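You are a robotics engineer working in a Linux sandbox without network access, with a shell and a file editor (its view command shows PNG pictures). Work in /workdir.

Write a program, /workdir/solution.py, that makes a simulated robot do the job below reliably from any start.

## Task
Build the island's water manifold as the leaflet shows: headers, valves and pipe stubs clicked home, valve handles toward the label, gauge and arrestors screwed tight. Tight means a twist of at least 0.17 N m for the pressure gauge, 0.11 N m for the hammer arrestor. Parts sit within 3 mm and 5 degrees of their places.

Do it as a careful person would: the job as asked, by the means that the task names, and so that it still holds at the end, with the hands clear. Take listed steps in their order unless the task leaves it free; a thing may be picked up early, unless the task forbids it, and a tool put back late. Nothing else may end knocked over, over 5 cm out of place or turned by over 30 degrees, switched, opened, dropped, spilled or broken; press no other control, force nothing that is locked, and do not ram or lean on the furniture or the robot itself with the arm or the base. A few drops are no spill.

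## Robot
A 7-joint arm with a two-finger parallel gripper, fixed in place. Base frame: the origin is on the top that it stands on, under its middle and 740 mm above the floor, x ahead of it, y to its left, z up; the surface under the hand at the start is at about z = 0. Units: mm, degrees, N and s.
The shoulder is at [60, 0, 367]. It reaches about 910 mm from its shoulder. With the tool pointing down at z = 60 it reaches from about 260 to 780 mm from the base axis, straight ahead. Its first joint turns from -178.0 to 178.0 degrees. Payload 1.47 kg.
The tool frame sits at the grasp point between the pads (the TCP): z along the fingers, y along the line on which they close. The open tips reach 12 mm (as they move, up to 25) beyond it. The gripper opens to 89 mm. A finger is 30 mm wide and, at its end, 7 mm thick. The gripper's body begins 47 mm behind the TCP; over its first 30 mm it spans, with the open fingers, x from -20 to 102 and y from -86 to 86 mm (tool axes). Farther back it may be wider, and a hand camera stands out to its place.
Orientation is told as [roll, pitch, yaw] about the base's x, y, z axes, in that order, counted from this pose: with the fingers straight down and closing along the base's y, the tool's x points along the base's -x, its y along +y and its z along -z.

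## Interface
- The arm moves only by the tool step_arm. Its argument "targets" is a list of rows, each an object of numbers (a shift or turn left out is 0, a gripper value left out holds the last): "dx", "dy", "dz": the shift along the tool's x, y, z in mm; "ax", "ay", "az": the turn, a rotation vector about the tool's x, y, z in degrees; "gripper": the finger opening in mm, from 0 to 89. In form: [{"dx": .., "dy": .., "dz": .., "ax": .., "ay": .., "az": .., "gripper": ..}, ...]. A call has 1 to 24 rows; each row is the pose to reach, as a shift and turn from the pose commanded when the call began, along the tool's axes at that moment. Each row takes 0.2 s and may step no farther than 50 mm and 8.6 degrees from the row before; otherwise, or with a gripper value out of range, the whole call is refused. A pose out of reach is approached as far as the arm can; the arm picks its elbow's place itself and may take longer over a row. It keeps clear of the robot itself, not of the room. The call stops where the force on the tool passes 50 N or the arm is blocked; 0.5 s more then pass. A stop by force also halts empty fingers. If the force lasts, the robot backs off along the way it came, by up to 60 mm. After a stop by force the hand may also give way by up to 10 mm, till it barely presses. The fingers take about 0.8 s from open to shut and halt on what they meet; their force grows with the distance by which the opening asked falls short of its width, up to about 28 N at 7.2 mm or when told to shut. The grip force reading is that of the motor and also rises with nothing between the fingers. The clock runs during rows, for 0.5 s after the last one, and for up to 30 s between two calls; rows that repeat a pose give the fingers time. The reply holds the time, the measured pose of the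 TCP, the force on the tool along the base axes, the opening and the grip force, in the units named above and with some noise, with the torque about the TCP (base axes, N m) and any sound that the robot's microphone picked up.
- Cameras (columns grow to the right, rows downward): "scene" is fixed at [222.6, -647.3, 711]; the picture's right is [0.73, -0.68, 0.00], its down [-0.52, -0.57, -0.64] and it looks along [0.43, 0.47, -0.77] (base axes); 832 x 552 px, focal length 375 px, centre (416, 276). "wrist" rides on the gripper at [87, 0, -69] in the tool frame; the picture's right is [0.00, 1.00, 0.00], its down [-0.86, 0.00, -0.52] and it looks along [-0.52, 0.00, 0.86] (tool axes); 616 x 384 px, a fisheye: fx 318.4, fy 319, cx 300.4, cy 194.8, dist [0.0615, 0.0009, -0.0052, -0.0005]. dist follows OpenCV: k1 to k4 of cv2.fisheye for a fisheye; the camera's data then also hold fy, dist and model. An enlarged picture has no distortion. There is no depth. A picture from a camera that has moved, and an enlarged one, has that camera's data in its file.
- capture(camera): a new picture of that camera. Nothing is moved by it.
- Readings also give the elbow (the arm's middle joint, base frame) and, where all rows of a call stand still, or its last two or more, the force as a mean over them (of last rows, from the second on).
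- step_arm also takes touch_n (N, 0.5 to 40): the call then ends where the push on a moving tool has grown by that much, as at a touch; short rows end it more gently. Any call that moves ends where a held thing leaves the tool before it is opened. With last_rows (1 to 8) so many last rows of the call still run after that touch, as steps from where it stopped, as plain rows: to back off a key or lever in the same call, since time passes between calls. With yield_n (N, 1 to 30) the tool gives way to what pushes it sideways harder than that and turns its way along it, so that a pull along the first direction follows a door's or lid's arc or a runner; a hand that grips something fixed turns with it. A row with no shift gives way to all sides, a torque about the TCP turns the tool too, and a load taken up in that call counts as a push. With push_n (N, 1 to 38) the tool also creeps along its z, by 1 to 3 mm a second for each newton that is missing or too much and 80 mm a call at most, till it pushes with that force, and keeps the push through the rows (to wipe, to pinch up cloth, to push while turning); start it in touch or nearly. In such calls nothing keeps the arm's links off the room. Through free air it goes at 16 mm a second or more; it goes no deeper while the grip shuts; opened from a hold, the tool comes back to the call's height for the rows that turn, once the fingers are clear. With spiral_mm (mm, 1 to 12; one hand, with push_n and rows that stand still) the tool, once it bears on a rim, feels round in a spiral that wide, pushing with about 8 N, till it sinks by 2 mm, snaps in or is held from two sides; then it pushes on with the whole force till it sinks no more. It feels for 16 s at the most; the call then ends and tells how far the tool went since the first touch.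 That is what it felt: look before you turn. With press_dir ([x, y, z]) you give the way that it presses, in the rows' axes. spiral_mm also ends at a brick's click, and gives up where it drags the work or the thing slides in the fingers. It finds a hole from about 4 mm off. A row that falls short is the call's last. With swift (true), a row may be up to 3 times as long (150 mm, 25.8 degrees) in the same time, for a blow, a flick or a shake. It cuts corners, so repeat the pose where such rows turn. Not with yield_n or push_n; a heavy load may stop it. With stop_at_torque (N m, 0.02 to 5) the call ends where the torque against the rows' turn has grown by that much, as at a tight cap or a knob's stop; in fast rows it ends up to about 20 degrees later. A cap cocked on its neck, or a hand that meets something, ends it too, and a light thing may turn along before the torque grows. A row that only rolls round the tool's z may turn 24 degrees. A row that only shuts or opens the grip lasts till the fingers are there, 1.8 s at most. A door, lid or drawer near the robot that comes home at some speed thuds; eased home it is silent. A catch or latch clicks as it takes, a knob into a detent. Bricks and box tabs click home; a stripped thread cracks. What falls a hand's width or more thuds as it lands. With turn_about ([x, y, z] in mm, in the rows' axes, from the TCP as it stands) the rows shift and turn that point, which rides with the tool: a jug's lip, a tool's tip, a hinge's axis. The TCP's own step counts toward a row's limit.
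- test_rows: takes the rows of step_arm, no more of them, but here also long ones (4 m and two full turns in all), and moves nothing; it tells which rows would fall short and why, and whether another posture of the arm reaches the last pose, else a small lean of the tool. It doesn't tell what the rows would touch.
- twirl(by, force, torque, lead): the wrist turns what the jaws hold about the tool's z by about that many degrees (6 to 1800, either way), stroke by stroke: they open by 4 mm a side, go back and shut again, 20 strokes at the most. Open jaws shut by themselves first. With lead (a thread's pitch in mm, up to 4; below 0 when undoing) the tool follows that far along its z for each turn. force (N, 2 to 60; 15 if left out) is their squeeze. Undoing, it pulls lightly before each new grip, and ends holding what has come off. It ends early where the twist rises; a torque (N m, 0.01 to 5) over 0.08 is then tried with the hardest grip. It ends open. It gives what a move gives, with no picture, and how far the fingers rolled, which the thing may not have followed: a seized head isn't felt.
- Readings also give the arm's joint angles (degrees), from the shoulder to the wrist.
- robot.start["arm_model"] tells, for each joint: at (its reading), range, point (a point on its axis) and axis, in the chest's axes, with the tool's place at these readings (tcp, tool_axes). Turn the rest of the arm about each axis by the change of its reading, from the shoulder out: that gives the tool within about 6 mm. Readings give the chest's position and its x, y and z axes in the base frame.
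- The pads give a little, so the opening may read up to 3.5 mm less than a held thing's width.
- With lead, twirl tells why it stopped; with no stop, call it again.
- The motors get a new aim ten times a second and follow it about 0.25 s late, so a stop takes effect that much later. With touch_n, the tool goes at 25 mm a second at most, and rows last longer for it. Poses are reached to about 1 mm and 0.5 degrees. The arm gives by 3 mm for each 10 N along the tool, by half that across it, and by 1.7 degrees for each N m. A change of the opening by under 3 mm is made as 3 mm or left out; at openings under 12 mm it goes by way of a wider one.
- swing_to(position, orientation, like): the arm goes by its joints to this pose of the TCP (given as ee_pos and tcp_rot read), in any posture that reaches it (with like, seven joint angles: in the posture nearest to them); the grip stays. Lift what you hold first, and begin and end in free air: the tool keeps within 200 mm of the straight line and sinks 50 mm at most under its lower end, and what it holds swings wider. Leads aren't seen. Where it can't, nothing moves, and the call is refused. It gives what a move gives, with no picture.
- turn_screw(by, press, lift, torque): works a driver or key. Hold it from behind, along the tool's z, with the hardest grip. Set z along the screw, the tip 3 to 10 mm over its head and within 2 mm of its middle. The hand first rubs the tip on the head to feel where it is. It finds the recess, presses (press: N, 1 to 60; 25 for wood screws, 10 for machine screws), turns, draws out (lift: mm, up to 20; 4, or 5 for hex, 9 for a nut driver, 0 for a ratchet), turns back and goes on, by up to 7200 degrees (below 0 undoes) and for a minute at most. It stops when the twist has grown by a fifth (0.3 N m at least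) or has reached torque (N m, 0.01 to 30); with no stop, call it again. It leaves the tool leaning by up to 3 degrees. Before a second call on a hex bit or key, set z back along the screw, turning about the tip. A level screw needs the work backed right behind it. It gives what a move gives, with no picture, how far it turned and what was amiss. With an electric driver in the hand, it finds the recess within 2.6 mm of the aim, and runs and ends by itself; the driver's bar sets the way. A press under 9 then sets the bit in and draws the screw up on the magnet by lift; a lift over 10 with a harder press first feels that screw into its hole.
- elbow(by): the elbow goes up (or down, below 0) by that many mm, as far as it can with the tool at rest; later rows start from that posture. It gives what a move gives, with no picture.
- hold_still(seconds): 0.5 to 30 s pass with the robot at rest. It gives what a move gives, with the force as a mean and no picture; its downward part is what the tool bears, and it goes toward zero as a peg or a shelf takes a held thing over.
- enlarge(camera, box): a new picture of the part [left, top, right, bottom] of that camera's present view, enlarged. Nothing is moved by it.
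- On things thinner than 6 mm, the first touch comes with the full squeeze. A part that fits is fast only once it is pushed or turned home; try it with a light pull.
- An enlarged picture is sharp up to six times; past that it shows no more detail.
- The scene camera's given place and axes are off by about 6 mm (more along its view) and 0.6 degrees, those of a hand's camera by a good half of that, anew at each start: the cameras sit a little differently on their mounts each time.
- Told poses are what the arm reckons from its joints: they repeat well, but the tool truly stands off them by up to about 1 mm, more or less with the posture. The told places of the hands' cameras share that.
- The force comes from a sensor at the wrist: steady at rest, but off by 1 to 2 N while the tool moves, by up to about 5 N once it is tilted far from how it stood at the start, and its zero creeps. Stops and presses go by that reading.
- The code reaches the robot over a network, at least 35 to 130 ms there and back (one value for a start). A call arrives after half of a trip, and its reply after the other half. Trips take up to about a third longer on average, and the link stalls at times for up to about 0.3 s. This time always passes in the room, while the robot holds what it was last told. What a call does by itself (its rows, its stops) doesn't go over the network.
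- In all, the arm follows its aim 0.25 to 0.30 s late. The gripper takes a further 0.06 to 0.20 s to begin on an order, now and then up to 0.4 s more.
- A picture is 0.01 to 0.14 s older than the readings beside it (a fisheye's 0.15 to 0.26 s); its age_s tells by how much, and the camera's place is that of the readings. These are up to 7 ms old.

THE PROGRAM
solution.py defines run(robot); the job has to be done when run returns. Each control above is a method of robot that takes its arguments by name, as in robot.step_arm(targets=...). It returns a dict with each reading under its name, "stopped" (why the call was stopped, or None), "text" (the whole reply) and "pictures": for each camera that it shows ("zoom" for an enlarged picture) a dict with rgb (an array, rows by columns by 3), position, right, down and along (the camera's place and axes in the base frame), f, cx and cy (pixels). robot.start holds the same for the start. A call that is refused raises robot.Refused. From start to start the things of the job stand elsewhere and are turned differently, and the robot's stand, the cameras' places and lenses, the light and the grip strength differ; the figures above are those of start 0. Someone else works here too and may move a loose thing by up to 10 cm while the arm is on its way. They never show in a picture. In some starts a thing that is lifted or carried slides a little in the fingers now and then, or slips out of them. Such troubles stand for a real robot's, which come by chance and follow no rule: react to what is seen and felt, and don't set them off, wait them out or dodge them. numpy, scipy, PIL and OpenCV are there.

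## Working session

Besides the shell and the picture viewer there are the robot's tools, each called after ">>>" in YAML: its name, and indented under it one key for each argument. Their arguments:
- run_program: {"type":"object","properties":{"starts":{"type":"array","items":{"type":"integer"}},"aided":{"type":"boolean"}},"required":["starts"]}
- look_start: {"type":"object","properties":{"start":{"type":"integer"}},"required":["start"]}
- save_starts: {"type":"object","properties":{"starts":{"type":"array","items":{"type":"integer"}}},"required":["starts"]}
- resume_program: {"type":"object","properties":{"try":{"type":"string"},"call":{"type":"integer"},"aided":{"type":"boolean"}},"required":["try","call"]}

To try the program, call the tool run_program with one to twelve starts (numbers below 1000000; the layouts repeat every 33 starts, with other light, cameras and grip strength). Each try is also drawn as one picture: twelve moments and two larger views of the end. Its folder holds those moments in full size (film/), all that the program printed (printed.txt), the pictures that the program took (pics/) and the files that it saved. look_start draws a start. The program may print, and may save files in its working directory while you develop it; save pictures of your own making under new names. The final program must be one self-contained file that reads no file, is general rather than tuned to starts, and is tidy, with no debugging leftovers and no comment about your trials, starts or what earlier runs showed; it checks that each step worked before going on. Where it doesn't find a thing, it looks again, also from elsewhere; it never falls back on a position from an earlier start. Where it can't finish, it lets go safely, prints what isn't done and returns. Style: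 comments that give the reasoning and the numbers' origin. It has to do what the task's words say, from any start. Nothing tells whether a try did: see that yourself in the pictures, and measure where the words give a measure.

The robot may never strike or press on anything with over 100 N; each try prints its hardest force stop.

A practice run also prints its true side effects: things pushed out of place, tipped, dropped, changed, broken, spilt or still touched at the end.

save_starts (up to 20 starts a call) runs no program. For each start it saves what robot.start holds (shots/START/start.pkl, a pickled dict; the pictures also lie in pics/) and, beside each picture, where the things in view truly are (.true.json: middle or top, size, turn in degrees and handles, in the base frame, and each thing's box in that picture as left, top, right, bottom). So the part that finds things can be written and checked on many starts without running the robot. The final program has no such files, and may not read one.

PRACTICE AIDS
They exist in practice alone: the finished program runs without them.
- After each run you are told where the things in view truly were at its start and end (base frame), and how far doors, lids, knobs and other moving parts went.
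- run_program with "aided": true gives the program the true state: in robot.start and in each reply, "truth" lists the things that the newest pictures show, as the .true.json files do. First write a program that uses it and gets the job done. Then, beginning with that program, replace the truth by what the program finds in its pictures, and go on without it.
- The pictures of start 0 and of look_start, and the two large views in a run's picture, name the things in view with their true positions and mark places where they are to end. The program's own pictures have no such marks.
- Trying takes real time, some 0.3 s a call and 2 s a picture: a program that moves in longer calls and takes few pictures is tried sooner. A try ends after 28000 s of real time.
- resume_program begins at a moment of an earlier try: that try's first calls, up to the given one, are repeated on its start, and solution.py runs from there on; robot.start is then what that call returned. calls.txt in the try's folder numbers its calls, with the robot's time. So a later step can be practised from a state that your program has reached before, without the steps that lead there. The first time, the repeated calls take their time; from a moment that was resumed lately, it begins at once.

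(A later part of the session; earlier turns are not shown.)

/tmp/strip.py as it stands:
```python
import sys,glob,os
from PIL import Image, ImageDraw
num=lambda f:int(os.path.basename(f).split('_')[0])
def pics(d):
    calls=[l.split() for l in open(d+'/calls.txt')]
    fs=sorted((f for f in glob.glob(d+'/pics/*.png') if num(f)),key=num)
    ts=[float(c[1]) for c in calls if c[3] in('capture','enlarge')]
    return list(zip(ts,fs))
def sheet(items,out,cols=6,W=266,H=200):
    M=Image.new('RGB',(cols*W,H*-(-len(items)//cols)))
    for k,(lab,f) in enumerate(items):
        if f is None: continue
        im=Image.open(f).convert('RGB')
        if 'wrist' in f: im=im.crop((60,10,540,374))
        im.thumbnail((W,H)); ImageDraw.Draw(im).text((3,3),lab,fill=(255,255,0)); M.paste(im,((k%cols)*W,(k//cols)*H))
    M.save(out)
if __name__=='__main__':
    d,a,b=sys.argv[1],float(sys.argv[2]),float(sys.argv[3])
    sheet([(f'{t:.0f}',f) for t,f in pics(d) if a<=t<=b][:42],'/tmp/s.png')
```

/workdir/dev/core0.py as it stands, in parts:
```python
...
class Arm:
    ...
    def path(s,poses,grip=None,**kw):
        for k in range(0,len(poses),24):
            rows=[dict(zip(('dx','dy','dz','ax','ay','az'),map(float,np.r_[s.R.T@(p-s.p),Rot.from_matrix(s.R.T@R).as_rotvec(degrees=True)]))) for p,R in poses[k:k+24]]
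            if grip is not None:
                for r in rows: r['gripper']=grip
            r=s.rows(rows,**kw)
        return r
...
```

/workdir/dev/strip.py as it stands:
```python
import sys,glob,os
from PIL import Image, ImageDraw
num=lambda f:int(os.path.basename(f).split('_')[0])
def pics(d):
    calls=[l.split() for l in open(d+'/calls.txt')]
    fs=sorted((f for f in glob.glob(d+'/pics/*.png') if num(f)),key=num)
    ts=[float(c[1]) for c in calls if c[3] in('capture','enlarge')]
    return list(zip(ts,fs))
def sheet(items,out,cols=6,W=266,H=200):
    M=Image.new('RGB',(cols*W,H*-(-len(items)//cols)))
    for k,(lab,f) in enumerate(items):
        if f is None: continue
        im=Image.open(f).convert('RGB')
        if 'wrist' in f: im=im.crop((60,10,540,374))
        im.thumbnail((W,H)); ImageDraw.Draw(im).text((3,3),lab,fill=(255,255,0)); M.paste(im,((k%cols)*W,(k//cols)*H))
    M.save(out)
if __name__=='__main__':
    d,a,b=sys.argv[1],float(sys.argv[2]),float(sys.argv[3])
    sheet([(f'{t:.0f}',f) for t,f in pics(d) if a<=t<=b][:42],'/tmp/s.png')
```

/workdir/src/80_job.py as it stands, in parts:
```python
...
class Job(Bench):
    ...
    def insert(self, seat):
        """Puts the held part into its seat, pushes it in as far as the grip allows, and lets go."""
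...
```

View /workdir/runs/067_start628051/film.png

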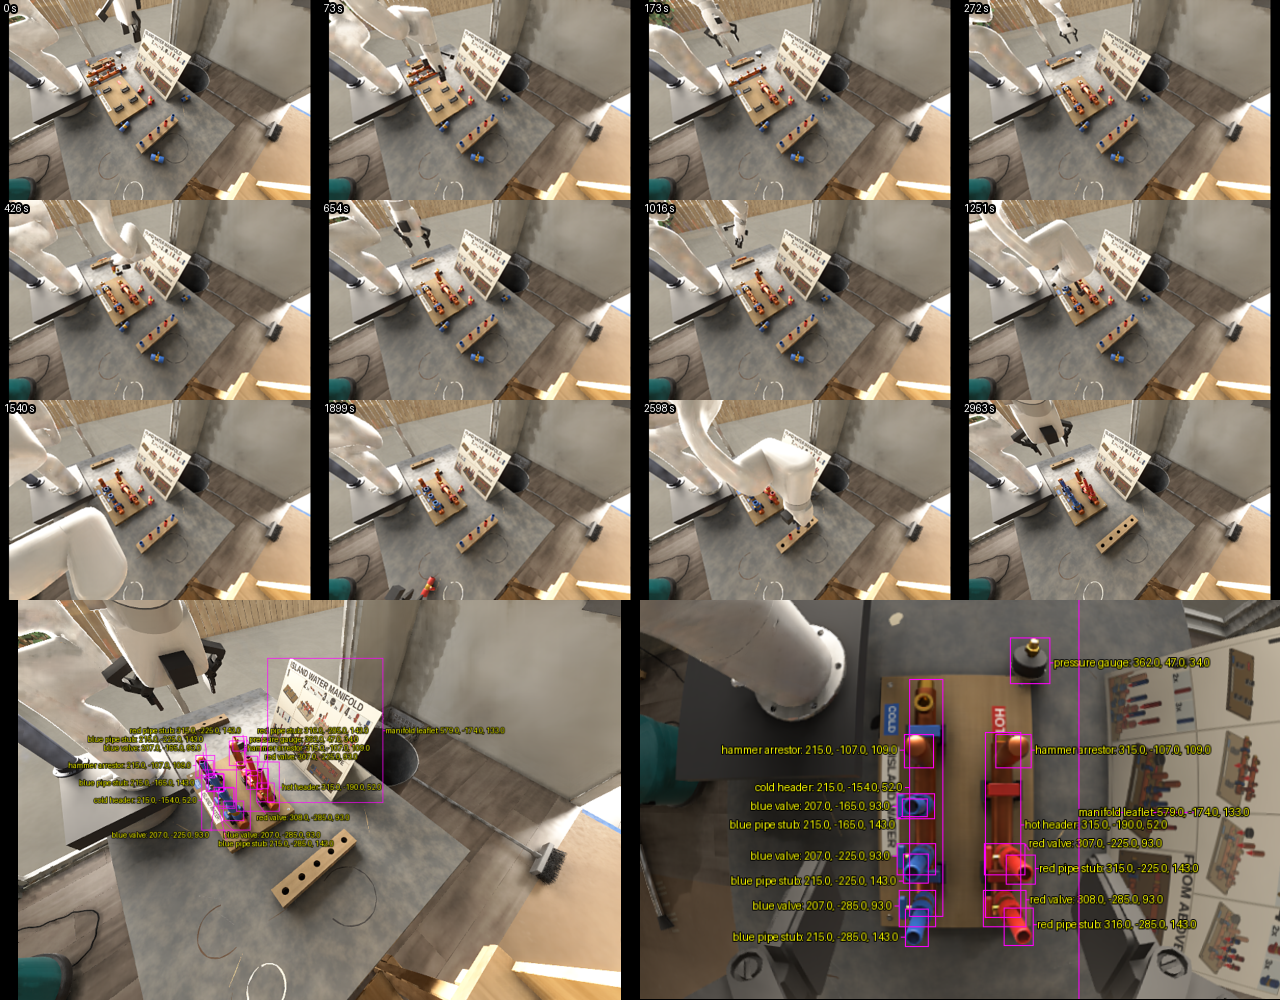

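```bash
cd /workdir && python3 dev/strip.py runs/067_start628051 265 680 && python3 - <<'E'
import sys
sys.path.insert(0,'dev')
import strip
for t,f in strip.pics('runs/067_start628051'):
    if 265<t<700: print(t,f.split('/')[-1])
E
awk '$2>265 && $2<480' runs/067_start628051/calls.txt | awk '{printf "%s:%s:%s ", $1,$2,$4}'
```

```text
278.3 192_zoom.png
301.7 207_zoom.png
304.9 211_zoom.png
312.7 217_zoom.png
319.1 222_wrist.png
327.9 226_wrist.png
337.4 231_zoom.png
340.9 234_zoom.png
349.7 241_zoom.png
357.6 247_wrist.png
363.0 251_wrist.png
374.0 256_wrist.png
385.3 261_wrist.png
390.7 265_wrist.png
396.3 268_wrist.png
408.6 276_zoom.png
430.6 291_zoom.png
431.8 293_zoom.png
431.8 294_zoom.png
451.3 305_zoom.png
476.0 318_wrist.png
485.9 324_zoom.png
509.6 340_zoom.png
510.9 342_zoom.png
510.9 343_zoom.png
536.5 364_zoom.png
636.9 433_wrist.png
639.6 436_zoom.png
652.1 448_zoom.png
662.6 456_zoom.png
666.3 459_wrist.png
676.2 463_wrist.png
687.0 469_zoom.png
693.1 475_zoom.png
158:271.7:step_arm 159:272.7:swing_to 160:274.2:swing_to 161:275.7:swing_to 162:277.2:swing_to 163:278.3:hold_still 164:278.3:enlarge 165:279.3:step_arm 166:281.5:step_arm 167:284.7:step_arm 168:286.9:step_arm 169:288.9:step_arm 170:290.1:step_arm 171:291.9:swing_to 172:294.3:step_arm 173:295.7:step_arm 174:297.4:swing_to 175:299.0:swing_to 176:300.6:step_arm 177:301.6:hold_still 178:301.7:enlarge 179:303.8:swing_to 180:304.8:hold_still 181:304.9:enlarge 182:306.4:swing_to 183:308.1:swing_to 184:309.8:swing_to 185:311.6:swing_to 186:312.6:hold_still 187:312.7:enlarge 188:314.8:swing_to 189:316.3:swing_to 190:318.0:swing_to 191:319.1:hold_still 192:319.1:capture 193:326.8:swing_to 194:327.9:hold_still 195:327.9:capture 196:331.2:step_arm 197:333.7:swing_to 198:336.3:swing_to 199:337.4:hold_still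 200:337.4:enlarge 201:339.9:swing_to 202:340.9:hold_still 203:340.9:enlarge 204:342.6:swing_to 205:344.4:swing_to 206:346.1:swing_to 207:348.6:swing_to 208:349.7:hold_still 209:349.7:enlarge 210:351.6:swing_to 211:353.3:swing_to 212:354.9:swing_to 213:356.5:swing_to 214:357.5:hold_still 215:357.6:capture 216:361.9:swing_to 217:363.0:hold_still 218:363.0:capture 219:369.9:swing_to 220:371.4:swing_to 221:372.9:swing_to 222:373.9:hold_still 223:374.0:capture 224:382.6:swing_to 225:384.2:swing_to 226:385.2:hold_still 227:385.3:capture 228:388.5:step_arm 229:389.6:swing_to 230:390.7:hold_still 231:390.7:capture 232:395.2:swing_to 233:396.3:hold_still 234:396.3:capture 235:400.0:step_arm 236:402.7:swing_to 237:404.3:swing_to 238:405.8:swing_to 239:407.4:swing_to 240:408.5:hold_still 241:408.6:enlarge 242:409.9:step_arm 243:412.1:step_arm 244:415.3:step_arm 245:416.5:step_arm 246:418.3:step_arm 247:419.3:step_arm 248:422.0:swing_to 249:423.4:swing_to 250:424.9:swing_to 251:426.3:swing_to 252:427.7:swing_to 253:429.5:step_arm 254:430.6:hold_still 255:430.6:enlarge 256:431.7:hold_still 257:431.8:enlarge 258:431.8:enlarge 259:438.2:step_arm 260:440.8:swing_to 261:442.4:swing_to 262:443.8:swing_to 263:445.1:swing_to 264:446.6:swing_to 265:448.0:swing_to 266:450.2:step_arm 267:451.3:hold_still 268:451.3:enlarge 269:454.0:step_arm 270:457.0:step_arm 271:458.0:step_arm 272:459.6:step_arm 273:462.4:step_arm 274:465.7:step_arm 275:470.2:swing_to 276:471.9:swing_to 277:473.5:swing_to 278:474.9:step_arm 279:476.0:hold_still 280:476.0:capture 281:479.8:step_arm 
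```

View /tmp/s.png

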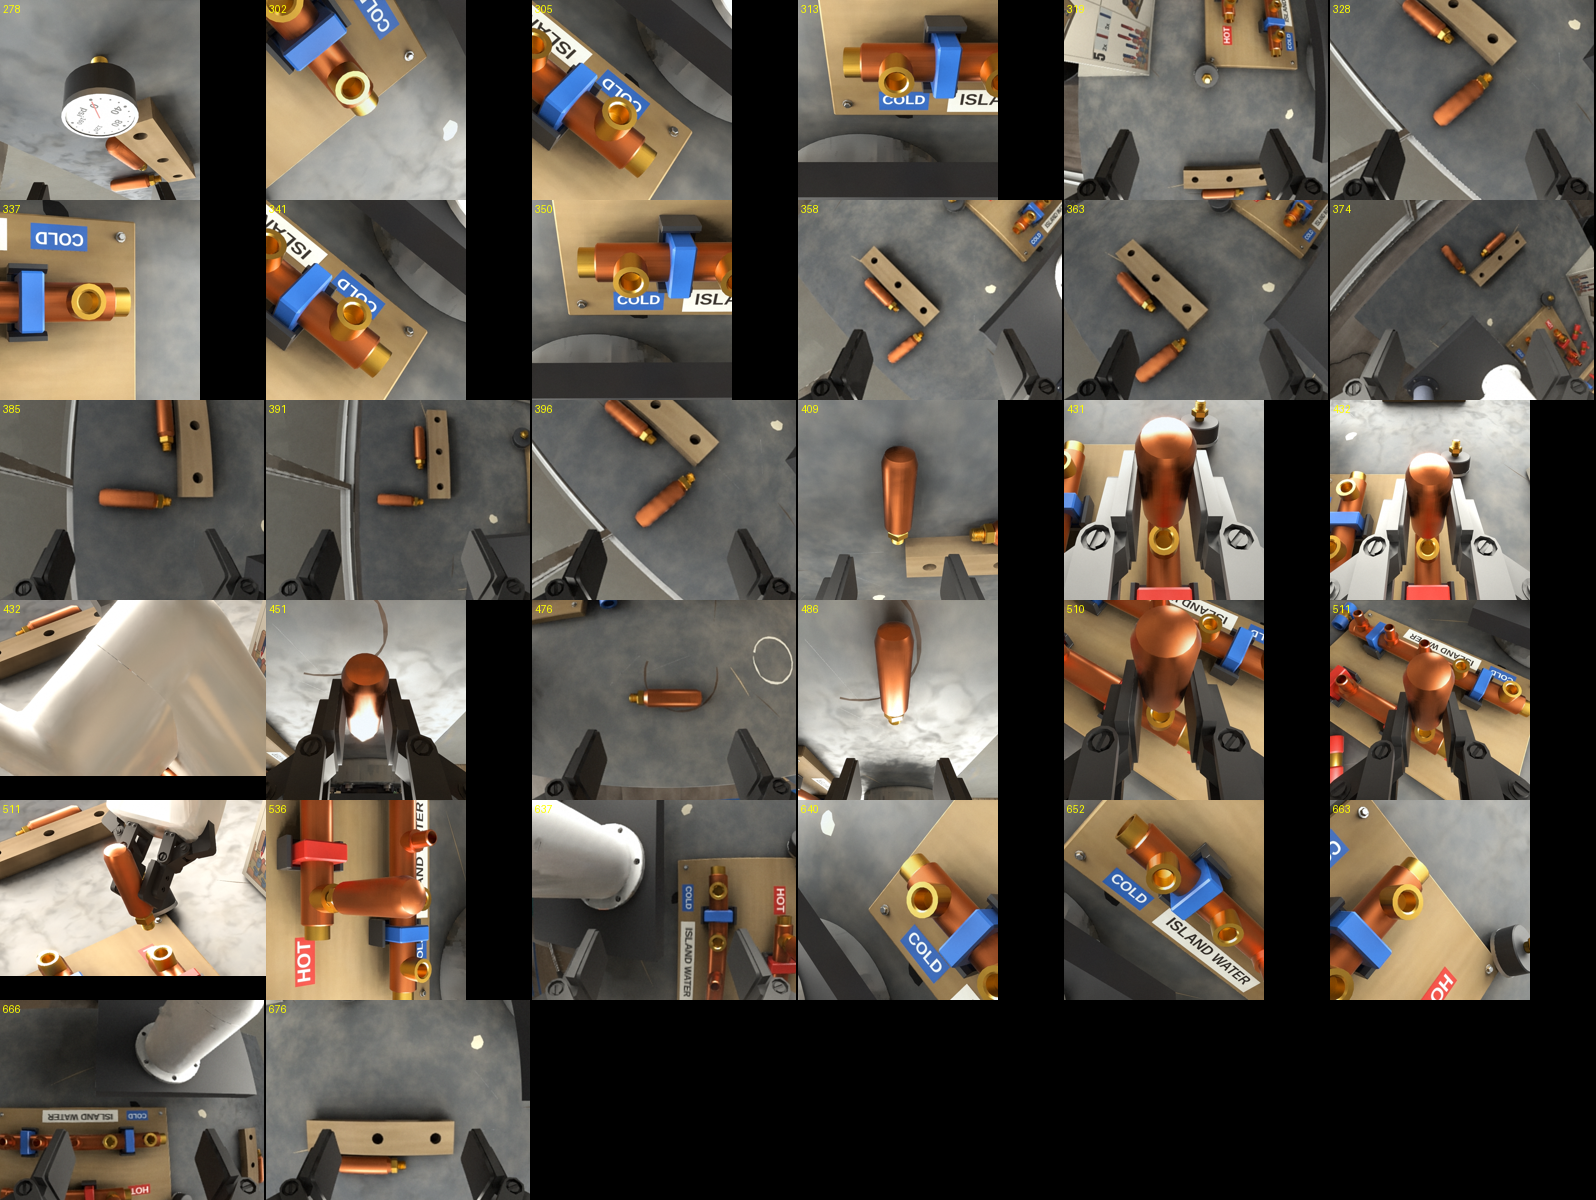

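```bash
cd /workdir; wc -l src/*.py; grep -n "can't get at" src/*.py; grep -n -i "gauge" src/*.py | head -120
```

```text
c8f32400168fca912cd8f33a2e603482  solution.py
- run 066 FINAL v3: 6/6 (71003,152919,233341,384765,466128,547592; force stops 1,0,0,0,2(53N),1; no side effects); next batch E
    12 src/00_about.py
    37 src/05_debug.py
   141 src/10_geometry.py
   182 src/20_models.py
   296 src/30_vision.py
   383 src/35_search.py
   115 src/40_kinematics.py
    94 src/45_grasps.py
   388 src/50_planning.py
   217 src/60_arm.py
   383 src/70_bench.py
   516 src/80_job.py
  2764 total
src/80_job.py:134:            raise Setback(f"the hand can't get at the {thing.kind}")
src/00_about.py:1:"""Builds the island's water manifold in the leaflet's order: headers, gauge and arrestors, valves, stubs.
src/20_models.py:8:# inlets at the COLD and HOT tags, and the gauge on the cold header's outer port.
src/20_models.py:77:def gauge_shape():
src/20_models.py:106:        self.round = name in ("gauge", "arrestor", "stub")  # turning it about its z changes nothing
src/20_models.py:112:        perches = {"header": tips, "gauge": [LYING, UPRIGHT], "stub": [UPRIGHT, LYING],
src/20_models.py:132:GAUGE_HOLDER = Kind("gauge holder", "", 1, [box("wood", (-100, 100), (-22, 22), (0, 24))], [UPRIGHT])
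src/20_models.py:133:# The gauge stands on its stem, lies on its dial, leans on stem and rim, or stands on its rim.
src/20_models.py:134:GAUGE = Kind("gauge", "", 1, gauge_shape(), [UPRIGHT, turn(X, 180)], [turn(X, 54.5), LYING])
src/20_models.py:148:KINDS = [BOARD, LEAFLET, *HEADERS.values(), PIPE_HOLDER, GAUGE_HOLDER, *VALVES.values(),
src/20_models.py:149:         *STUBS.values(), ARRESTOR, GAUGE]
src/45_grasps.py:24:    "gauge": (50.8, [(0, 13, 0), (20, 11, 0.1), (35, 10, 0.2), (50, 10, 0.4), (65, 11, 0.7), (90, 12, 1),
src/70_bench.py:163:        # The gauge's dark case hardly shows on a dark bench. Where a thing is gone, 0.2 shows at most.
src/70_bench.py:164:        if met >= (0.35 if thing.kind is GAUGE else CONFIRMED):
src/80_job.py:8:FITS = {"header": (21, 8, 16.8), "gauge": (8, 8, 4.7), "arrestor": (8, 8, 4.7), "valve": (20, 6, 13),
src/80_job.py:11:TWISTS = {"gauge": (0.17, 0.29), "arrestor": (0.11, 0.19)}
src/80_job.py:50:    The gauge comes before the arrestor next to it, which would be in the way of the turning
src/80_job.py:65:            [[in_port("blue", GAUGE, PORTS["blue"][0]), in_port("blue", ARRESTOR, PORTS["blue"][1])],
```

```bash
cd /workdir; cat src/45_grasps.py; cat src/50_planning.py
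```

```text
# ---------------------------------------------------------------------------------------------
# Grasps
# ---------------------------------------------------------------------------------------------

class Grasp:
    """The tool's pose in a thing's frame, the width that it closes on, and how poor a hold it is."""

    def __init__(self, T, width, cost):
        self.pose, self.width, self.cost = T, width, cost


# Holds on round parts: the tool's slant from the part's axis, the height of the fingertips'
# middle on that axis, and a cost. A lying part has to be stood up, so its best holds slant by
# 50 to 60 degrees: the hand then clears both the bench and the header. On a valve the fingers
# stay on the cuff, over the handle. A stub's last hold is for one whose end alone can be reached.
HOLDS = {
    "valve": (26.3, [(0, 12, 0), (25, 15, 0.3), (40, 18, 0.8), (50, 19.5, 0.3), (60, 21, 0), (70, 22.5, 0.3),
                     (90, 23.5, 0.5)]),
    "stub": (16, [(0, 27, 0), (20, 25, 0.2), (35, 22, 0.4), (50, 18, 0.6), (60, 12, 0.8), (90, 0, 1), (30, 33, 2.5)]),
    "arrestor": (25, [(0, 29, 0), (25, 26, 0.2), (40, 12, 0.5), (50, 5, 0), (50, 22, 0.4), (60, 8, 0.1),
                      (60, 24, 0.5), (60, -10, 0.5), (70, 10, 0.5), (90, 5, 0.5), (90, 28, 1), (90, -12, 1),
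                      (115, 8, 1), (130, 8, 1), (180, -14, 1)]),
    "gauge": (50.8, [(0, 13, 0), (20, 11, 0.1), (35, 10, 0.2), (50, 10, 0.4), (65, 11, 0.7), (90, 12, 1),
                     (120, 12, 0.5), (130, 11, 0.5), (150, 10, 0.5), (180, 8, 0.5)]),
}


def slanted(slant, height, depth, width, flip):
    """A hold on a cylinder about z, from its +x side; the tips' middle is depth past the axis."""
    tip = turn(Y, slant) @ frame((0, 0, 0), -Z, flip * X)
    return pose((-depth, 0, height)) @ tip @ pose(-Z * fingertip(width))


def round_grasps(kind, T):
    """Holds from all sides of a round part; of one that lies, only those from above."""
    width, holds = HOLDS[kind.name]
    ends = (UPRIGHT, END_OVER_END) if kind.two_ended else (UPRIGHT,)
    holds = list(itertools.product(ends, holds, (1, -1)))
    if abs(T[2, 2]) > 0.9:
        return [Grasp(end @ turn(Z, side) @ slanted(slant, height, 1.5 if slant % 180 else 0, width, flip), width, cost)
                for end, (slant, height, cost), flip in holds for side in range(0, 360 if slant % 180 else 180, 18)]
    # A part on the board may jut out over its edge, where the fingers can go deeper.
    found, floors = [], (0, BOARD_TOP) if carry(T, kind.corners)[:, 2].min() > BOARD_TOP - 4 else (0,)

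    def add(end, side, hold, width, cost, spare):
        """Draws the hold back, by spare at most, till the fingers stay 2.2 mm over what lies under them."""
        turned = end @ turn(Z, azimuth((T @ end)[2, :3]) + side)
        tips = np.vstack([solid.corners for opening in (width, width + 8) for solid in finger_shapes(opening)])
        for floor in floors:
            back = max(0, floor + 2.2 - carry(T @ turned @ hold, tips)[:, 2].min()) / (T @ turned)[2, 0]
            if back < spare:
                found.append(Grasp(turned @ pose(X * back) @ hold, width, cost + 2 * ramp(back / spare, 0.5, 1)))

    for (end, (slant, height, cost), flip), side in itertools.product(holds, (0, -10, 10, -20, 20, -30, 30)):
        # The lower corner of a tip, 15 mm from its middle, has to pass the axis by 2 mm.
        spare = 2 + 15 * abs(np.cos(np.radians(slant)))
        add(end, side, slanted(slant, height, 4, width, flip), width, cost + abs(side) / 30, spare)
    if kind.two_ended:
        # One that lies along a wall, or far out, can still be taken by its two ends.
        length = np.ptp(kind.corners[:, 2])
        for side, aside, flip in itertools.product(range(-48, 49, 8), (0, -7, 7, -12, 12), (1, -1)):
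            hold = frame((fingertip(length) - 8, aside, 0), -X, flip * Y)
            add(UPRIGHT, side, hold, length, length / 60 + abs(aside) / 15 + abs(side) / 60, width / 2 + 1)
    return found


@functools.cache
def header_grasps(kind):
    """Holds on the tube. Its weight and its two clips both have their middle near x = 5."""
    found = []
    for x, roll, pitch, flip in itertools.product(
            (5, -6, -18, 18, 30, 41, 55, -35), (0, -20, 20, -38, 38, -52, 52, -62, 62, -75, 75, -90, 90, -128, 128),
            (0, -20, 20, -35, 35), (1, -1)):
        hold = turn(X, roll) @ turn(Y, -90) @ slanted(90 + pitch, -x, 6 if roll % 90 == 0 else 3, 28.4, flip)
        # The camera can't make out what comes nearer than 45 mm.
        near = np.linalg.norm(kind.points - carry(hold, CAMERA[:3, 3]), axis=1).min()
        found.append(Grasp(hold, 28.4, abs(x - 5) / 30 + abs(pitch) / 40 + abs(roll) / 50 + ramp(near, 45, 25)))
    return found


def grasps(thing):
    """The grasps of a thing that come from above, the firmest first.

    After mishaps with the thing their order is stirred, so that a poor grasp is not tried for ever.
    """
    kind, T = thing.kind, thing.pose
    found, stir = [], np.random.default_rng(thing.mishaps)
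    for grasp in header_grasps(kind) if kind.name == "header" else round_grasps(kind, T):
        tilt = angle_between((T @ grasp.pose)[:3, 2], -Z)
        if tilt < 62:
            cost = grasp.cost + ramp(tilt, 42, 62) + min(thing.mishaps, 2) * stir.random()
            found.append(Grasp(grasp.pose, grasp.width, cost))
    return sorted(found, key=lambda grasp: grasp.cost)

# ---------------------------------------------------------------------------------------------
# Planning
# ---------------------------------------------------------------------------------------------

LIFT = 70  # straight moves to and from a thing are this long
SIDE_LIMIT = 700  # the bench ends 600 mm each side of the board; a wall and a next bench follow
DEAD_END = 20  # a cost above that of any transfer that leads to the goal
STAND_POINTS = np.vstack([solid.surface(9) for solid in STAND])
# The arm as balls that enclose it in the fixed camera's pictures: (frame of forward(), centre, radius).
ARM_BALLS = [(1, (0, 0, 0), 72), (1, (-70, 0, 70), 60), (1, (-77, 0, 150), 55), (1, (-77, 0, 230), 55),
             (2, (0, 0, 0), 62), (2, (-76, 0, 0), 58), (2, (-76, 0, 45), 46)]
# The two ends of the shoulder's housing, and how near to them the robot lets the last five balls come.
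HOUSING, HOUSING_ROOM = np.array([(0, 80, 0), (0, -65, 0)]), np.array([128, 128, 128, 82, 82])


@functools.cache
def hand_points(width, coarse=False):
    """Points on the fingers, and on the rest of the hand, in the tool frame."""
    shapes = finger_shapes(width)
    return (np.vstack([solid.surface(9 if coarse else 3) for solid in shapes[:4]]),
            np.vstack([solid.surface(18 if coarse else 9) for solid in shapes[4:] + HAND_BODY]))


@functools.cache
def own_tree(kind):
    return cKDTree(kind.points)


def leaves_room(thing, stance):
    """Whether the hand is clear of the thing's other parts, at this stance and on its way there."""
    for out in (0, 10, 20, 30, 40):
        own = inverse(thing.pose) @ shifted(stance.tool, stance.way * out)
        for points, room in zip(hand_points(stance.opening), (1.5, 5)):
            if own_tree(thing.kind).query(carry(own, points), distance_upper_bound=room)[0].min() < room:
                return False
    return True


class Stance:
    """A pose of the tool at a thing, with the opening, the way out and the posture at its end."""

    def __init__(self, tool, opening, way, joints, cost):
        self.tool, self.opening, self.way, self.joints, self.cost = tool, opening, way, joints, cost

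    @property
    def above(self):
        return shifted(self.tool, self.way * LIFT)


class Space:
    """What the robot has to keep clear of: the things, its own stand, the bench and the sides."""

    def __init__(self, things, floor=0):
        self.things, self.floor = things, floor
        self.board = next((thing.pose for thing in things if thing.kind is BOARD), None)
        self.tree = cKDTree(np.vstack([STAND_POINTS] + [thing.points for thing in things]))
        self.known = {}

    def gaps(self, points, limit):
        """Each point's distance from all but the bench, up to the limit."""
        gaps = np.minimum(self.tree.query(points, distance_upper_bound=limit)[0], limit)
        if self.board is not None:
            gaps = np.minimum(gaps, SIDE_LIMIT - np.abs((points - self.board[:3, 3]) @ self.board[:3, 0]))
        return gaps

    def arm_gaps(self, joints, held):
        """For rows of joint angles: the arm's distance from all else, and from these points of the hand."""
        frames = forward(joints)
        centres = np.stack([frames[k, :, :3, :3] @ centre + frames[k, :, :3, 3] for k, centre, _ in ARM_BALLS], 1)
        radii = np.array([radius for _, _, radius in ARM_BALLS])
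        gaps = (np.minimum(self.gaps(centres, 130), centres[..., 2] - self.floor) - radii).min(1)
        upper_arm = SHOULDER + np.linspace(0, 1, 5)[:, None] * (frames[1, :, None, :3, 3] - SHOULDER)
        links = np.concatenate([upper_arm, centres[:, 1:4]], 1) - frames[0, :, None, :3, 3]
        own = cKDTree(held).query(links @ frames[0, :, :3, :3])[0].min(1) - 58
        ends = SHOULDER + HOUSING @ about(2, -np.radians(np.atleast_2d(joints)[:, 0]))
        housing = np.linalg.norm(centres[:, None, 2:] - ends[:, :, None], axis=3) - HOUSING_ROOM
        return np.min([gaps, own, housing.min((1, 2))], axis=0)

    def efforts(self, joints, width):
        """For rows of joint angles: the cost of their strain and of lack of room; inf if they won't do."""
        gaps = self.arm_gaps(joints, hand_points(width, True)[1]) if len(joints) else np.zeros(0)
        return np.where(allowed(joints) & (gaps > 5), strain(joints) + 2 * ramp(gaps, 30, 5) ** 2, np.inf)

    def way_in(self, options, efforts, above, width):
        """Of postures at a thing, the cheapest that follows on from one at the pose above. Its cost and that one."""
        higher = postures(above) if np.isfinite(efforts).any() else []
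        if len(higher):
            apart = np.abs(higher[:, None] - options).max(2)
            costs = np.maximum(self.efforts(higher, width), efforts[apart.argmin(1)]) + apart.min(1) / 100
            costs[apart.min(1) > 45] = np.inf
            return costs.min(), higher[costs.argmin()]
        return np.inf, None

    def hand_cost(self, T, width, way):
        """0 where the hand has ample room all the way out from this pose, inf where it has none.

        Poses are reached to 1 mm, so the fingers need 1.5 mm; the body, which is modelled roughly, needs 5.
        """
        fingers, body = (carry(T, points) for points in hand_points(width))
        if fingers[:, 2].min() < 1.2 or body[:, 2].min() < 6:
            return np.inf
        finger_gap, body_gap = 4.5, 16
        for out in (0, 12, 30, 50, LIFT):
            finger_gap = min(finger_gap, self.gaps(fingers + out * way, finger_gap).min())
            body_gap = min(body_gap, self.gaps(body + out * way, body_gap).min())
            if finger_gap < 1.5 or body_gap < 5:
                return np.inf
        return 2 * ramp(finger_gap, 4.5, 1.5) ** 2 + 2 * ramp(body_gap, 16, 5) ** 2

    def stance(self, T, width):
        """How the hand can close on, or let go of, something this wide at T; None if it can't."""
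        key = (width, T.round(1).tobytes())
            self.known[key] = None
            way = unit(Z - T[:3, 1] * T[2, 1])  # as near to straight up as the fingers allow
            tight, wide = round(width + 6), min(round(width + 11), 89)  # a thing's place is good to 2 mm
            # Wide fingers forgive more, but only the tight ones show that nothing else lies between.
            if self.hand_cost(T, tight, way) < np.inf:
                cost, opening = min((self.hand_cost(T, wide, way), wide), (self.hand_cost(T, tight, way), tight))
                options = postures(T)
                effort, joints = self.way_in(options, self.efforts(options, opening), shifted(T, way * LIFT), opening)
                if effort < np.inf:
                    self.known[key] = Stance(T, opening, way, joints, cost + effort)

    def put(self, grasp, goals, joints=None):
        """The best (cost, goal, stance) for a thing in this grasp, of (cost, pose) goals; or None."""
        best = None
        for cost, goal in sorted(goals, key=lambda entry: entry[0]):
            if best and cost >= best[0] - 0.3:
                break
            T = goal @ grasp.pose
            stance = self.stance(T, grasp.width) if T[2, 2] < -0.25 else None
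            if stance:
                # Turning the wrist over needs a high, wide swing, which is best done empty-handed.
                swing = 0 if joints is None else np.abs(stance.joints - joints)[2:6].max() / 120
                if not best or cost + stance.cost + swing < best[0]:
                    best = (cost + stance.cost + swing, goal, stance)
        return best

    def transfer(self, thing, goals, first=False):
        """The best (cost, grasp, stance, goal) that takes a thing to a goal in one go, or None."""
        best = None
        for grasp in grasps(thing):
            if best and (first or grasp.cost > best[0] - 0.5):
                break
            if not any((goal @ grasp.pose)[2, 2] < -0.25 for _, goal in goals):
                continue
            pick = self.stance(thing.pose @ grasp.pose, grasp.width)
            if pick and (not best or grasp.cost + pick.cost < best[0] - 0.3) and leaves_room(thing, pick):
                put = self.put(grasp, goals, pick.joints)
                if put and (not best or grasp.cost + pick.cost + put[0] < best[0]):
                    best = (grasp.cost + pick.cost + put[0], grasp, pick, put[1])
        return best

    def pressing(self, point, opening, tilts, mishaps):
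        """The stance for the fingertips on a point, at one of these (tilt, cost) pairs; or None."""
        best, stir = (np.inf, None), np.random.default_rng(mishaps)
        for tilt, cost in tilts:
            for side, roll in itertools.product(range(0, 360 if tilt else 1, 60), range(0, 360, 30)):
                tip = pose(point) @ turn(heading(side), tilt) @ frame((0, 0, 0), -Z, heading(roll))
                own = cost + min(mishaps, 2) * 2 * stir.random()
                stance = self.stance(tip @ pose(-Z * fingertip(opening)), opening - 6) if own < best[0] else None
                if stance and own + stance.cost < best[0]:
                    best = (own + stance.cost, stance)
        return best[1]

    def rolling(self, thing):
        """For rolling a part away from a wall along which it lies: (stance, stroke, the part's shift) or None.

        The shut fingertips bear on it with their 30 mm wide ends, along which it rolls as far as
        along the bench. They lean, so that the edge that trails stays clear over the wall.
        """
        if not thing.kind.round or abs(thing.pose[2, 2]) > 0.2:
            return None
        across, radius = unit(np.cross(thing.pose[:3, 2], Z)), HOLDS[thing.kind.name][0] / 2
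        free = [way for way in (across, -across)
                if all(self.gaps(thing.points + way * far, 2).min() == 2 for far in (9, 18))]
        if len(free) != 1:
            return None
        away, best = free[0], (np.inf, None)
        for tilt, trailing, flip in itertools.product((6, 20), (25, 16, 10, 6), (1, -1)):
            lean = turn(np.cross(Z, away), tilt)[:3, :3]
            ahead, up, length = lean @ away, lean @ Z, min(trailing - 3, 20)
            T = frame(thing.place + up * (radius + fingertip(0)) + ahead * (15 - trailing), -up, flip * ahead)
            stances = [self.stance(shifted(T, (away + ahead) * rolled), -6) for rolled in (0, length)]
            if all(stances):
                cost = max(stance.cost for stance in stances) + tilt / 20 - length / 4
                if cost < best[0]:
                    best = (cost, (stances[0], (away + ahead) * length, away * length))
        return best[1]

    def stroke(self, T, width):
        """For screwing in what the tool holds at T: (start pose, posture above it, angle) or None."""
        opening = round(width + 10)
        turned = {spin: T @ turn(Z, spin) for spin in range(0, 360, 15)}
        costs = {spin: self.hand_cost(turned[spin], opening, Z) for spin in turned}
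        best = None
        for first, angle in itertools.product(turned, (150, 120, 90, 60, 30)):
            cost = max(costs[(first + spin) % 360] for spin in range(0, angle + 1, 15)) + (150 - angle) / 40
            if cost >= (best[0] if best else np.inf):
                continue
            options = postures(turned[first])
            efforts = np.max([self.efforts(options + np.eye(7)[6] * angle * share, opening)
                              for share in (0, 0.5, 1)], axis=0)
            effort, above = self.way_in(options, efforts, shifted(turned[first], Z * 45), opening)
            if cost + effort < (best[0] if best else np.inf):
                best = (cost + effort, turned[first], above, angle)
        return best and best[1:]

    def swivel(self, thing, angle, closing=None):
        """For turning a built-in part about z, with the fingers closing along this line if any: the stance, or None."""
        best = (np.inf, None)
        for grasp in grasps(thing):
            if grasp.cost > best[0] - 0.5:
                break
            if closing is not None and abs((thing.pose @ grasp.pose)[:3, 1] @ closing) < 0.9:
                continue
            stances = []
            for spin in np.linspace(0, angle, int(abs(angle) / 8) + 2):
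                stances.append(self.stance(turn(Z, spin, thing.place) @ thing.pose @ grasp.pose, grasp.width))
                if not stances[-1] or np.abs(stances[-1].joints - stances[0].joints).max() > 60 + abs(angle):
                    break
            else:
                cost = grasp.cost + max(stance.cost for stance in stances)
                if cost < best[0] and leaves_room(thing, stances[0]):
                    best = (cost, stances[0])
        return best[1]

    def free_spots(self, near):
        """The six best places on the bench to set something down: roomy, in easy reach, near."""
        grid = np.stack(np.meshgrid(np.arange(-470, 471, 30), np.arange(-240, 301, 30), [0]), -1)
        spots = carry(self.board, grid.reshape(-1, 3)) * (1, 1, 0)
        room = cKDTree(self.tree.data[:, :2]).query(spots[:, :2])[0]
        # 440 mm from the shoulder is about the middle of the arm's reach with the fingers down.
        reach = np.linalg.norm((spots - SHOULDER)[:, :2], axis=1)
        worth = (np.minimum(room, 160) - np.maximum(np.abs(reach - 440) - 100, 0)
                 - 0.05 * np.linalg.norm(spots - near, axis=1))
        chosen = []
        for _ in range(6):
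            chosen.append(spots[worth.argmax()])
            worth[np.linalg.norm(spots - chosen[-1], axis=1) < 110] = -np.inf
        return chosen

    def perches(self, kind, spot):
        """The poses in which a thing has room to be set down at a spot."""
        poses = [pose(spot) @ turn(Z, yaw) @ rest for rest in kind.perches for yaw in range(0, 360, 30)]
        return [T for T in poses if self.gaps(carry(T, kind.points), 25).min() == 25]

    def layover(self, thing, goals):
        """The best transfer to a spot on the bench, from which the thing can go on to the goals.

        Returns it with the (cost, pose) pairs of that spot, or None. Where no spot leads on, the
        cost is over DEAD_END and the choice is left to chance: another one may lead on from there.
        """
        kind, best, stir = thing.kind, None, np.random.default_rng(thing.mishaps)
        for spot in self.free_spots(thing.place):
            places = []
            for T in self.perches(kind, spot):
                onward = self.transfer(Thing(kind, T), goals, first=True) if goals else (0,)
                places.append((onward[0] if onward else DEAD_END + 5 * stir.random(), T))
                if onward and kind.name == "header" and T[2, 2] > 0.9:
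                    # Let go short of upright, it drops onto its feet; it would stay leaning at 37 degrees.
                    for lean in (-22, -14, 14, 22):
                        leaning = kind.resting(pose(rotation=T[:3, :3]) @ turn(X, lean))
                        places.append((onward[0] + abs(lean) / 20, pose(spot) @ leaning))
            plan = self.transfer(thing, places)
            if plan and (not best or plan[0] < best[0][0]):
                best = plan, places
            if best and best[0][0] < 7:
                break
        return best

    def way_out(self, thing, tool, width):
        """The shifts that bring a held thing out from under the plate, if it lies there."""
        points = thing.points

        def gap(shifts):
            return min(PLATE.outside(points + shift).min() for shift in shifts)

        upward = np.outer(range(0, 105, 15), Z)
        if gap(upward) >= 3:
            return []
        least = min(3, gap([0]) - 0.5)  # a thing that leans on the plate must only come no closer
        hand = carry(tool, np.vstack(hand_points(round(width), True)))
        options = []
        for lift, length, bearing in itertools.product((26, 12, 2), (25, 50, 90, 140), range(0, 360, 30)):
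            slide = Z * lift + heading(bearing) * length
            if gap(upward + slide - heading(bearing) * 8) < 3 or gap(np.linspace(Z * lift, slide, 12)) < least:
                continue
            path = [slide - heading(bearing) * length * share for share in (0.7, 0.35, 0)]
            if min(self.gaps(hand + shift, 5).min() for shift in path) == 5 and len(postures(shifted(tool, slide))):
                brushed = sum((self.gaps(points + shift, 3) < 3).sum() for shift in path)
                options.append((length + 5 * brushed - lift, lift, tuple(slide)))
        return [Z * min(options)[1], np.array(min(options)[2])] if options else None

    def route(self, start, end, width, load):
        """Joint angles to pass through from start to end, with these points of a held thing."""
        held = np.vstack(hand_points(round(width), True) + (load,))

        def gaps(joints):
            tools = forward(joints)[0]
            points = held @ tools[:, :3, :3].transpose(0, 2, 1) + tools[:, None, :3, 3]
            hand = np.minimum(self.gaps(points, 40), points[..., 2] - self.floor).min(1)
            return np.minimum(hand, self.arm_gaps(joints, held) + 15)

        @functools.cache
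        def risk(a, b):
            steps = np.linspace(a, b, int(np.abs(np.subtract(a, b)).max() / 3) + 2)
            # A swing is fast and blind. It keeps 12 mm clear, and less only near an end that has less.
            from_ends = np.linalg.norm(forward(steps)[0, :, None, :3, 3] - forward([start, end])[0, :, :3, 3], axis=2)
            room, least = gaps(steps), np.minimum(12, (at_ends + 0.03 * from_ends).min(1))
            return 60 * (ramp(room, 40, 10) ** 2).sum() if (room > least).all() else np.inf

        def length(path):
            return np.abs(np.diff(path, axis=0)).max(1).sum() + 20 * len(path)

        def cost(path):
            return length(path) + sum(risk(tuple(a), tuple(b)) for a, b in itertools.pairwise(path))

        def ways_up(joints):
            """From a posture: as it is, or straight up; and from there with the elbow drawn high."""
            ways = [[joints]]
            for height in (70, 150, 240):
                above = nearest_posture(shifted(forward(joints)[0, 0], Z * height), ways[-1][-1], 20)
                if above is not None:
                    above[1] = max(above[1], -32)
                    ways += [ways[-1] + [above]] if allowed(above[None])[0] else []
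            for way, share in itertools.product(ways[::2], (0.4, 1)):
                high = way[-1].copy()
                high[[1, 3]] += share * ((np.clip(high[1], -30, -15), 105) - high[[1, 3]])
                high[5] -= (high - way[-1])[[1, 3]].sum() * np.cos(np.radians(high[4]))
                ways += [way + [high]] if allowed(high[None])[0] else []
            return ways

        def detour(trees):
            """Grows the clear ways from both ends by random hops, till two of them meet."""
            stir = np.random.default_rng(len(self.tree.data))
            for count in range(600):
                grown, other = trees[count % 2], trees[1 - count % 2]
                aim = stir.normal(start + stir.random() * (end - start), 30)
                way = min(grown, key=lambda way: np.linalg.norm(way[-1] - aim))
                tip = way[-1] + (aim - way[-1]) * min(1, stir.uniform(4, 30) / np.abs(aim - way[-1]).max())
                if allowed(tip[None])[0] and cost([way[-1], tip]) < np.inf:
                    grown.append(way + [tip])
                    back = min(other, key=lambda way: np.linalg.norm(way[-1] - tip))
                    if cost([tip, back[-1]]) < np.inf:
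                        return (grown[-1] + back[::-1])[::-1 if count % 2 else 1]
            return None

        at_ends = gaps(np.array([start, end])) - 3
        outs, backs, chosen = ways_up(start), ways_up(end), None
        for path in sorted((out + back[::-1] for out in outs for back in backs), key=length):
            best = cost(chosen) if chosen else np.inf
            if length(path) > best:
                break
            if cost(path) < best:
                chosen = path
        if not chosen: note("  detour", start, end, at_ends)  #DBG
        chosen = chosen or detour([[way for way in ways if len(way) == 1 or cost(way) < np.inf]
                                   for ways in (outs, backs)])
        return chosen and chosen[1:]

    def lookouts(self, point, distance, joints, bearing=None, roll=None):
        """Postures, the best first, from which the wrist camera sees the point: from above, or from this bearing."""
        hiders = [(STAND, np.eye(4))] + [thing.body for thing in self.things if thing.kind is LEAFLET]
        options = []
        for slant, side in [(0, 0)] + list(itertools.product((18, 35), range(0, 360, 45))):
            back = Z * np.cos(np.radians(slant)) + heading(side) * np.sin(np.radians(slant))
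            wanted = Z if bearing is None else unit(Z + 0.55 * heading(bearing))
            eye = point + back * distance
            if first_hit(hiders, eye, -back[None])[0][0] < distance - 20:
                continue
            for turned in range(0, 360, 45):
                T = frame(eye, -back, heading(turned)) @ inverse(CAMERA)
                found = postures(T, np.arange(-168.0, 169, 4))
                if len(found):
                    # A wrist that is turned over is slow to get out of, and no look is worth that.
                    costs = strain(found) + np.abs(found - joints).max(1) / 150 + 4 * ramp(found[:, 5], 0, -30)
                    twist = 0 if roll is None else angle_between(heading(turned), heading(roll)) / 30
                    options.append((costs.min() + angle_between(back, wanted) / 12 + twist, found[costs.argmin()]))
        hand = np.vstack([points for width in (20, 55, 89) for points in hand_points(width, True)])  # it opens there
        for _, option in sorted(options, key=lambda entry: entry[0]):
            points = carry(forward(option)[0, 0], hand)
            hand_gap = min(self.gaps(points, 30).min(), points[:, 2].min() - self.floor)
            if hand_gap > 25 and self.arm_gaps(option, hand)[0] > 15:
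                yield option
```

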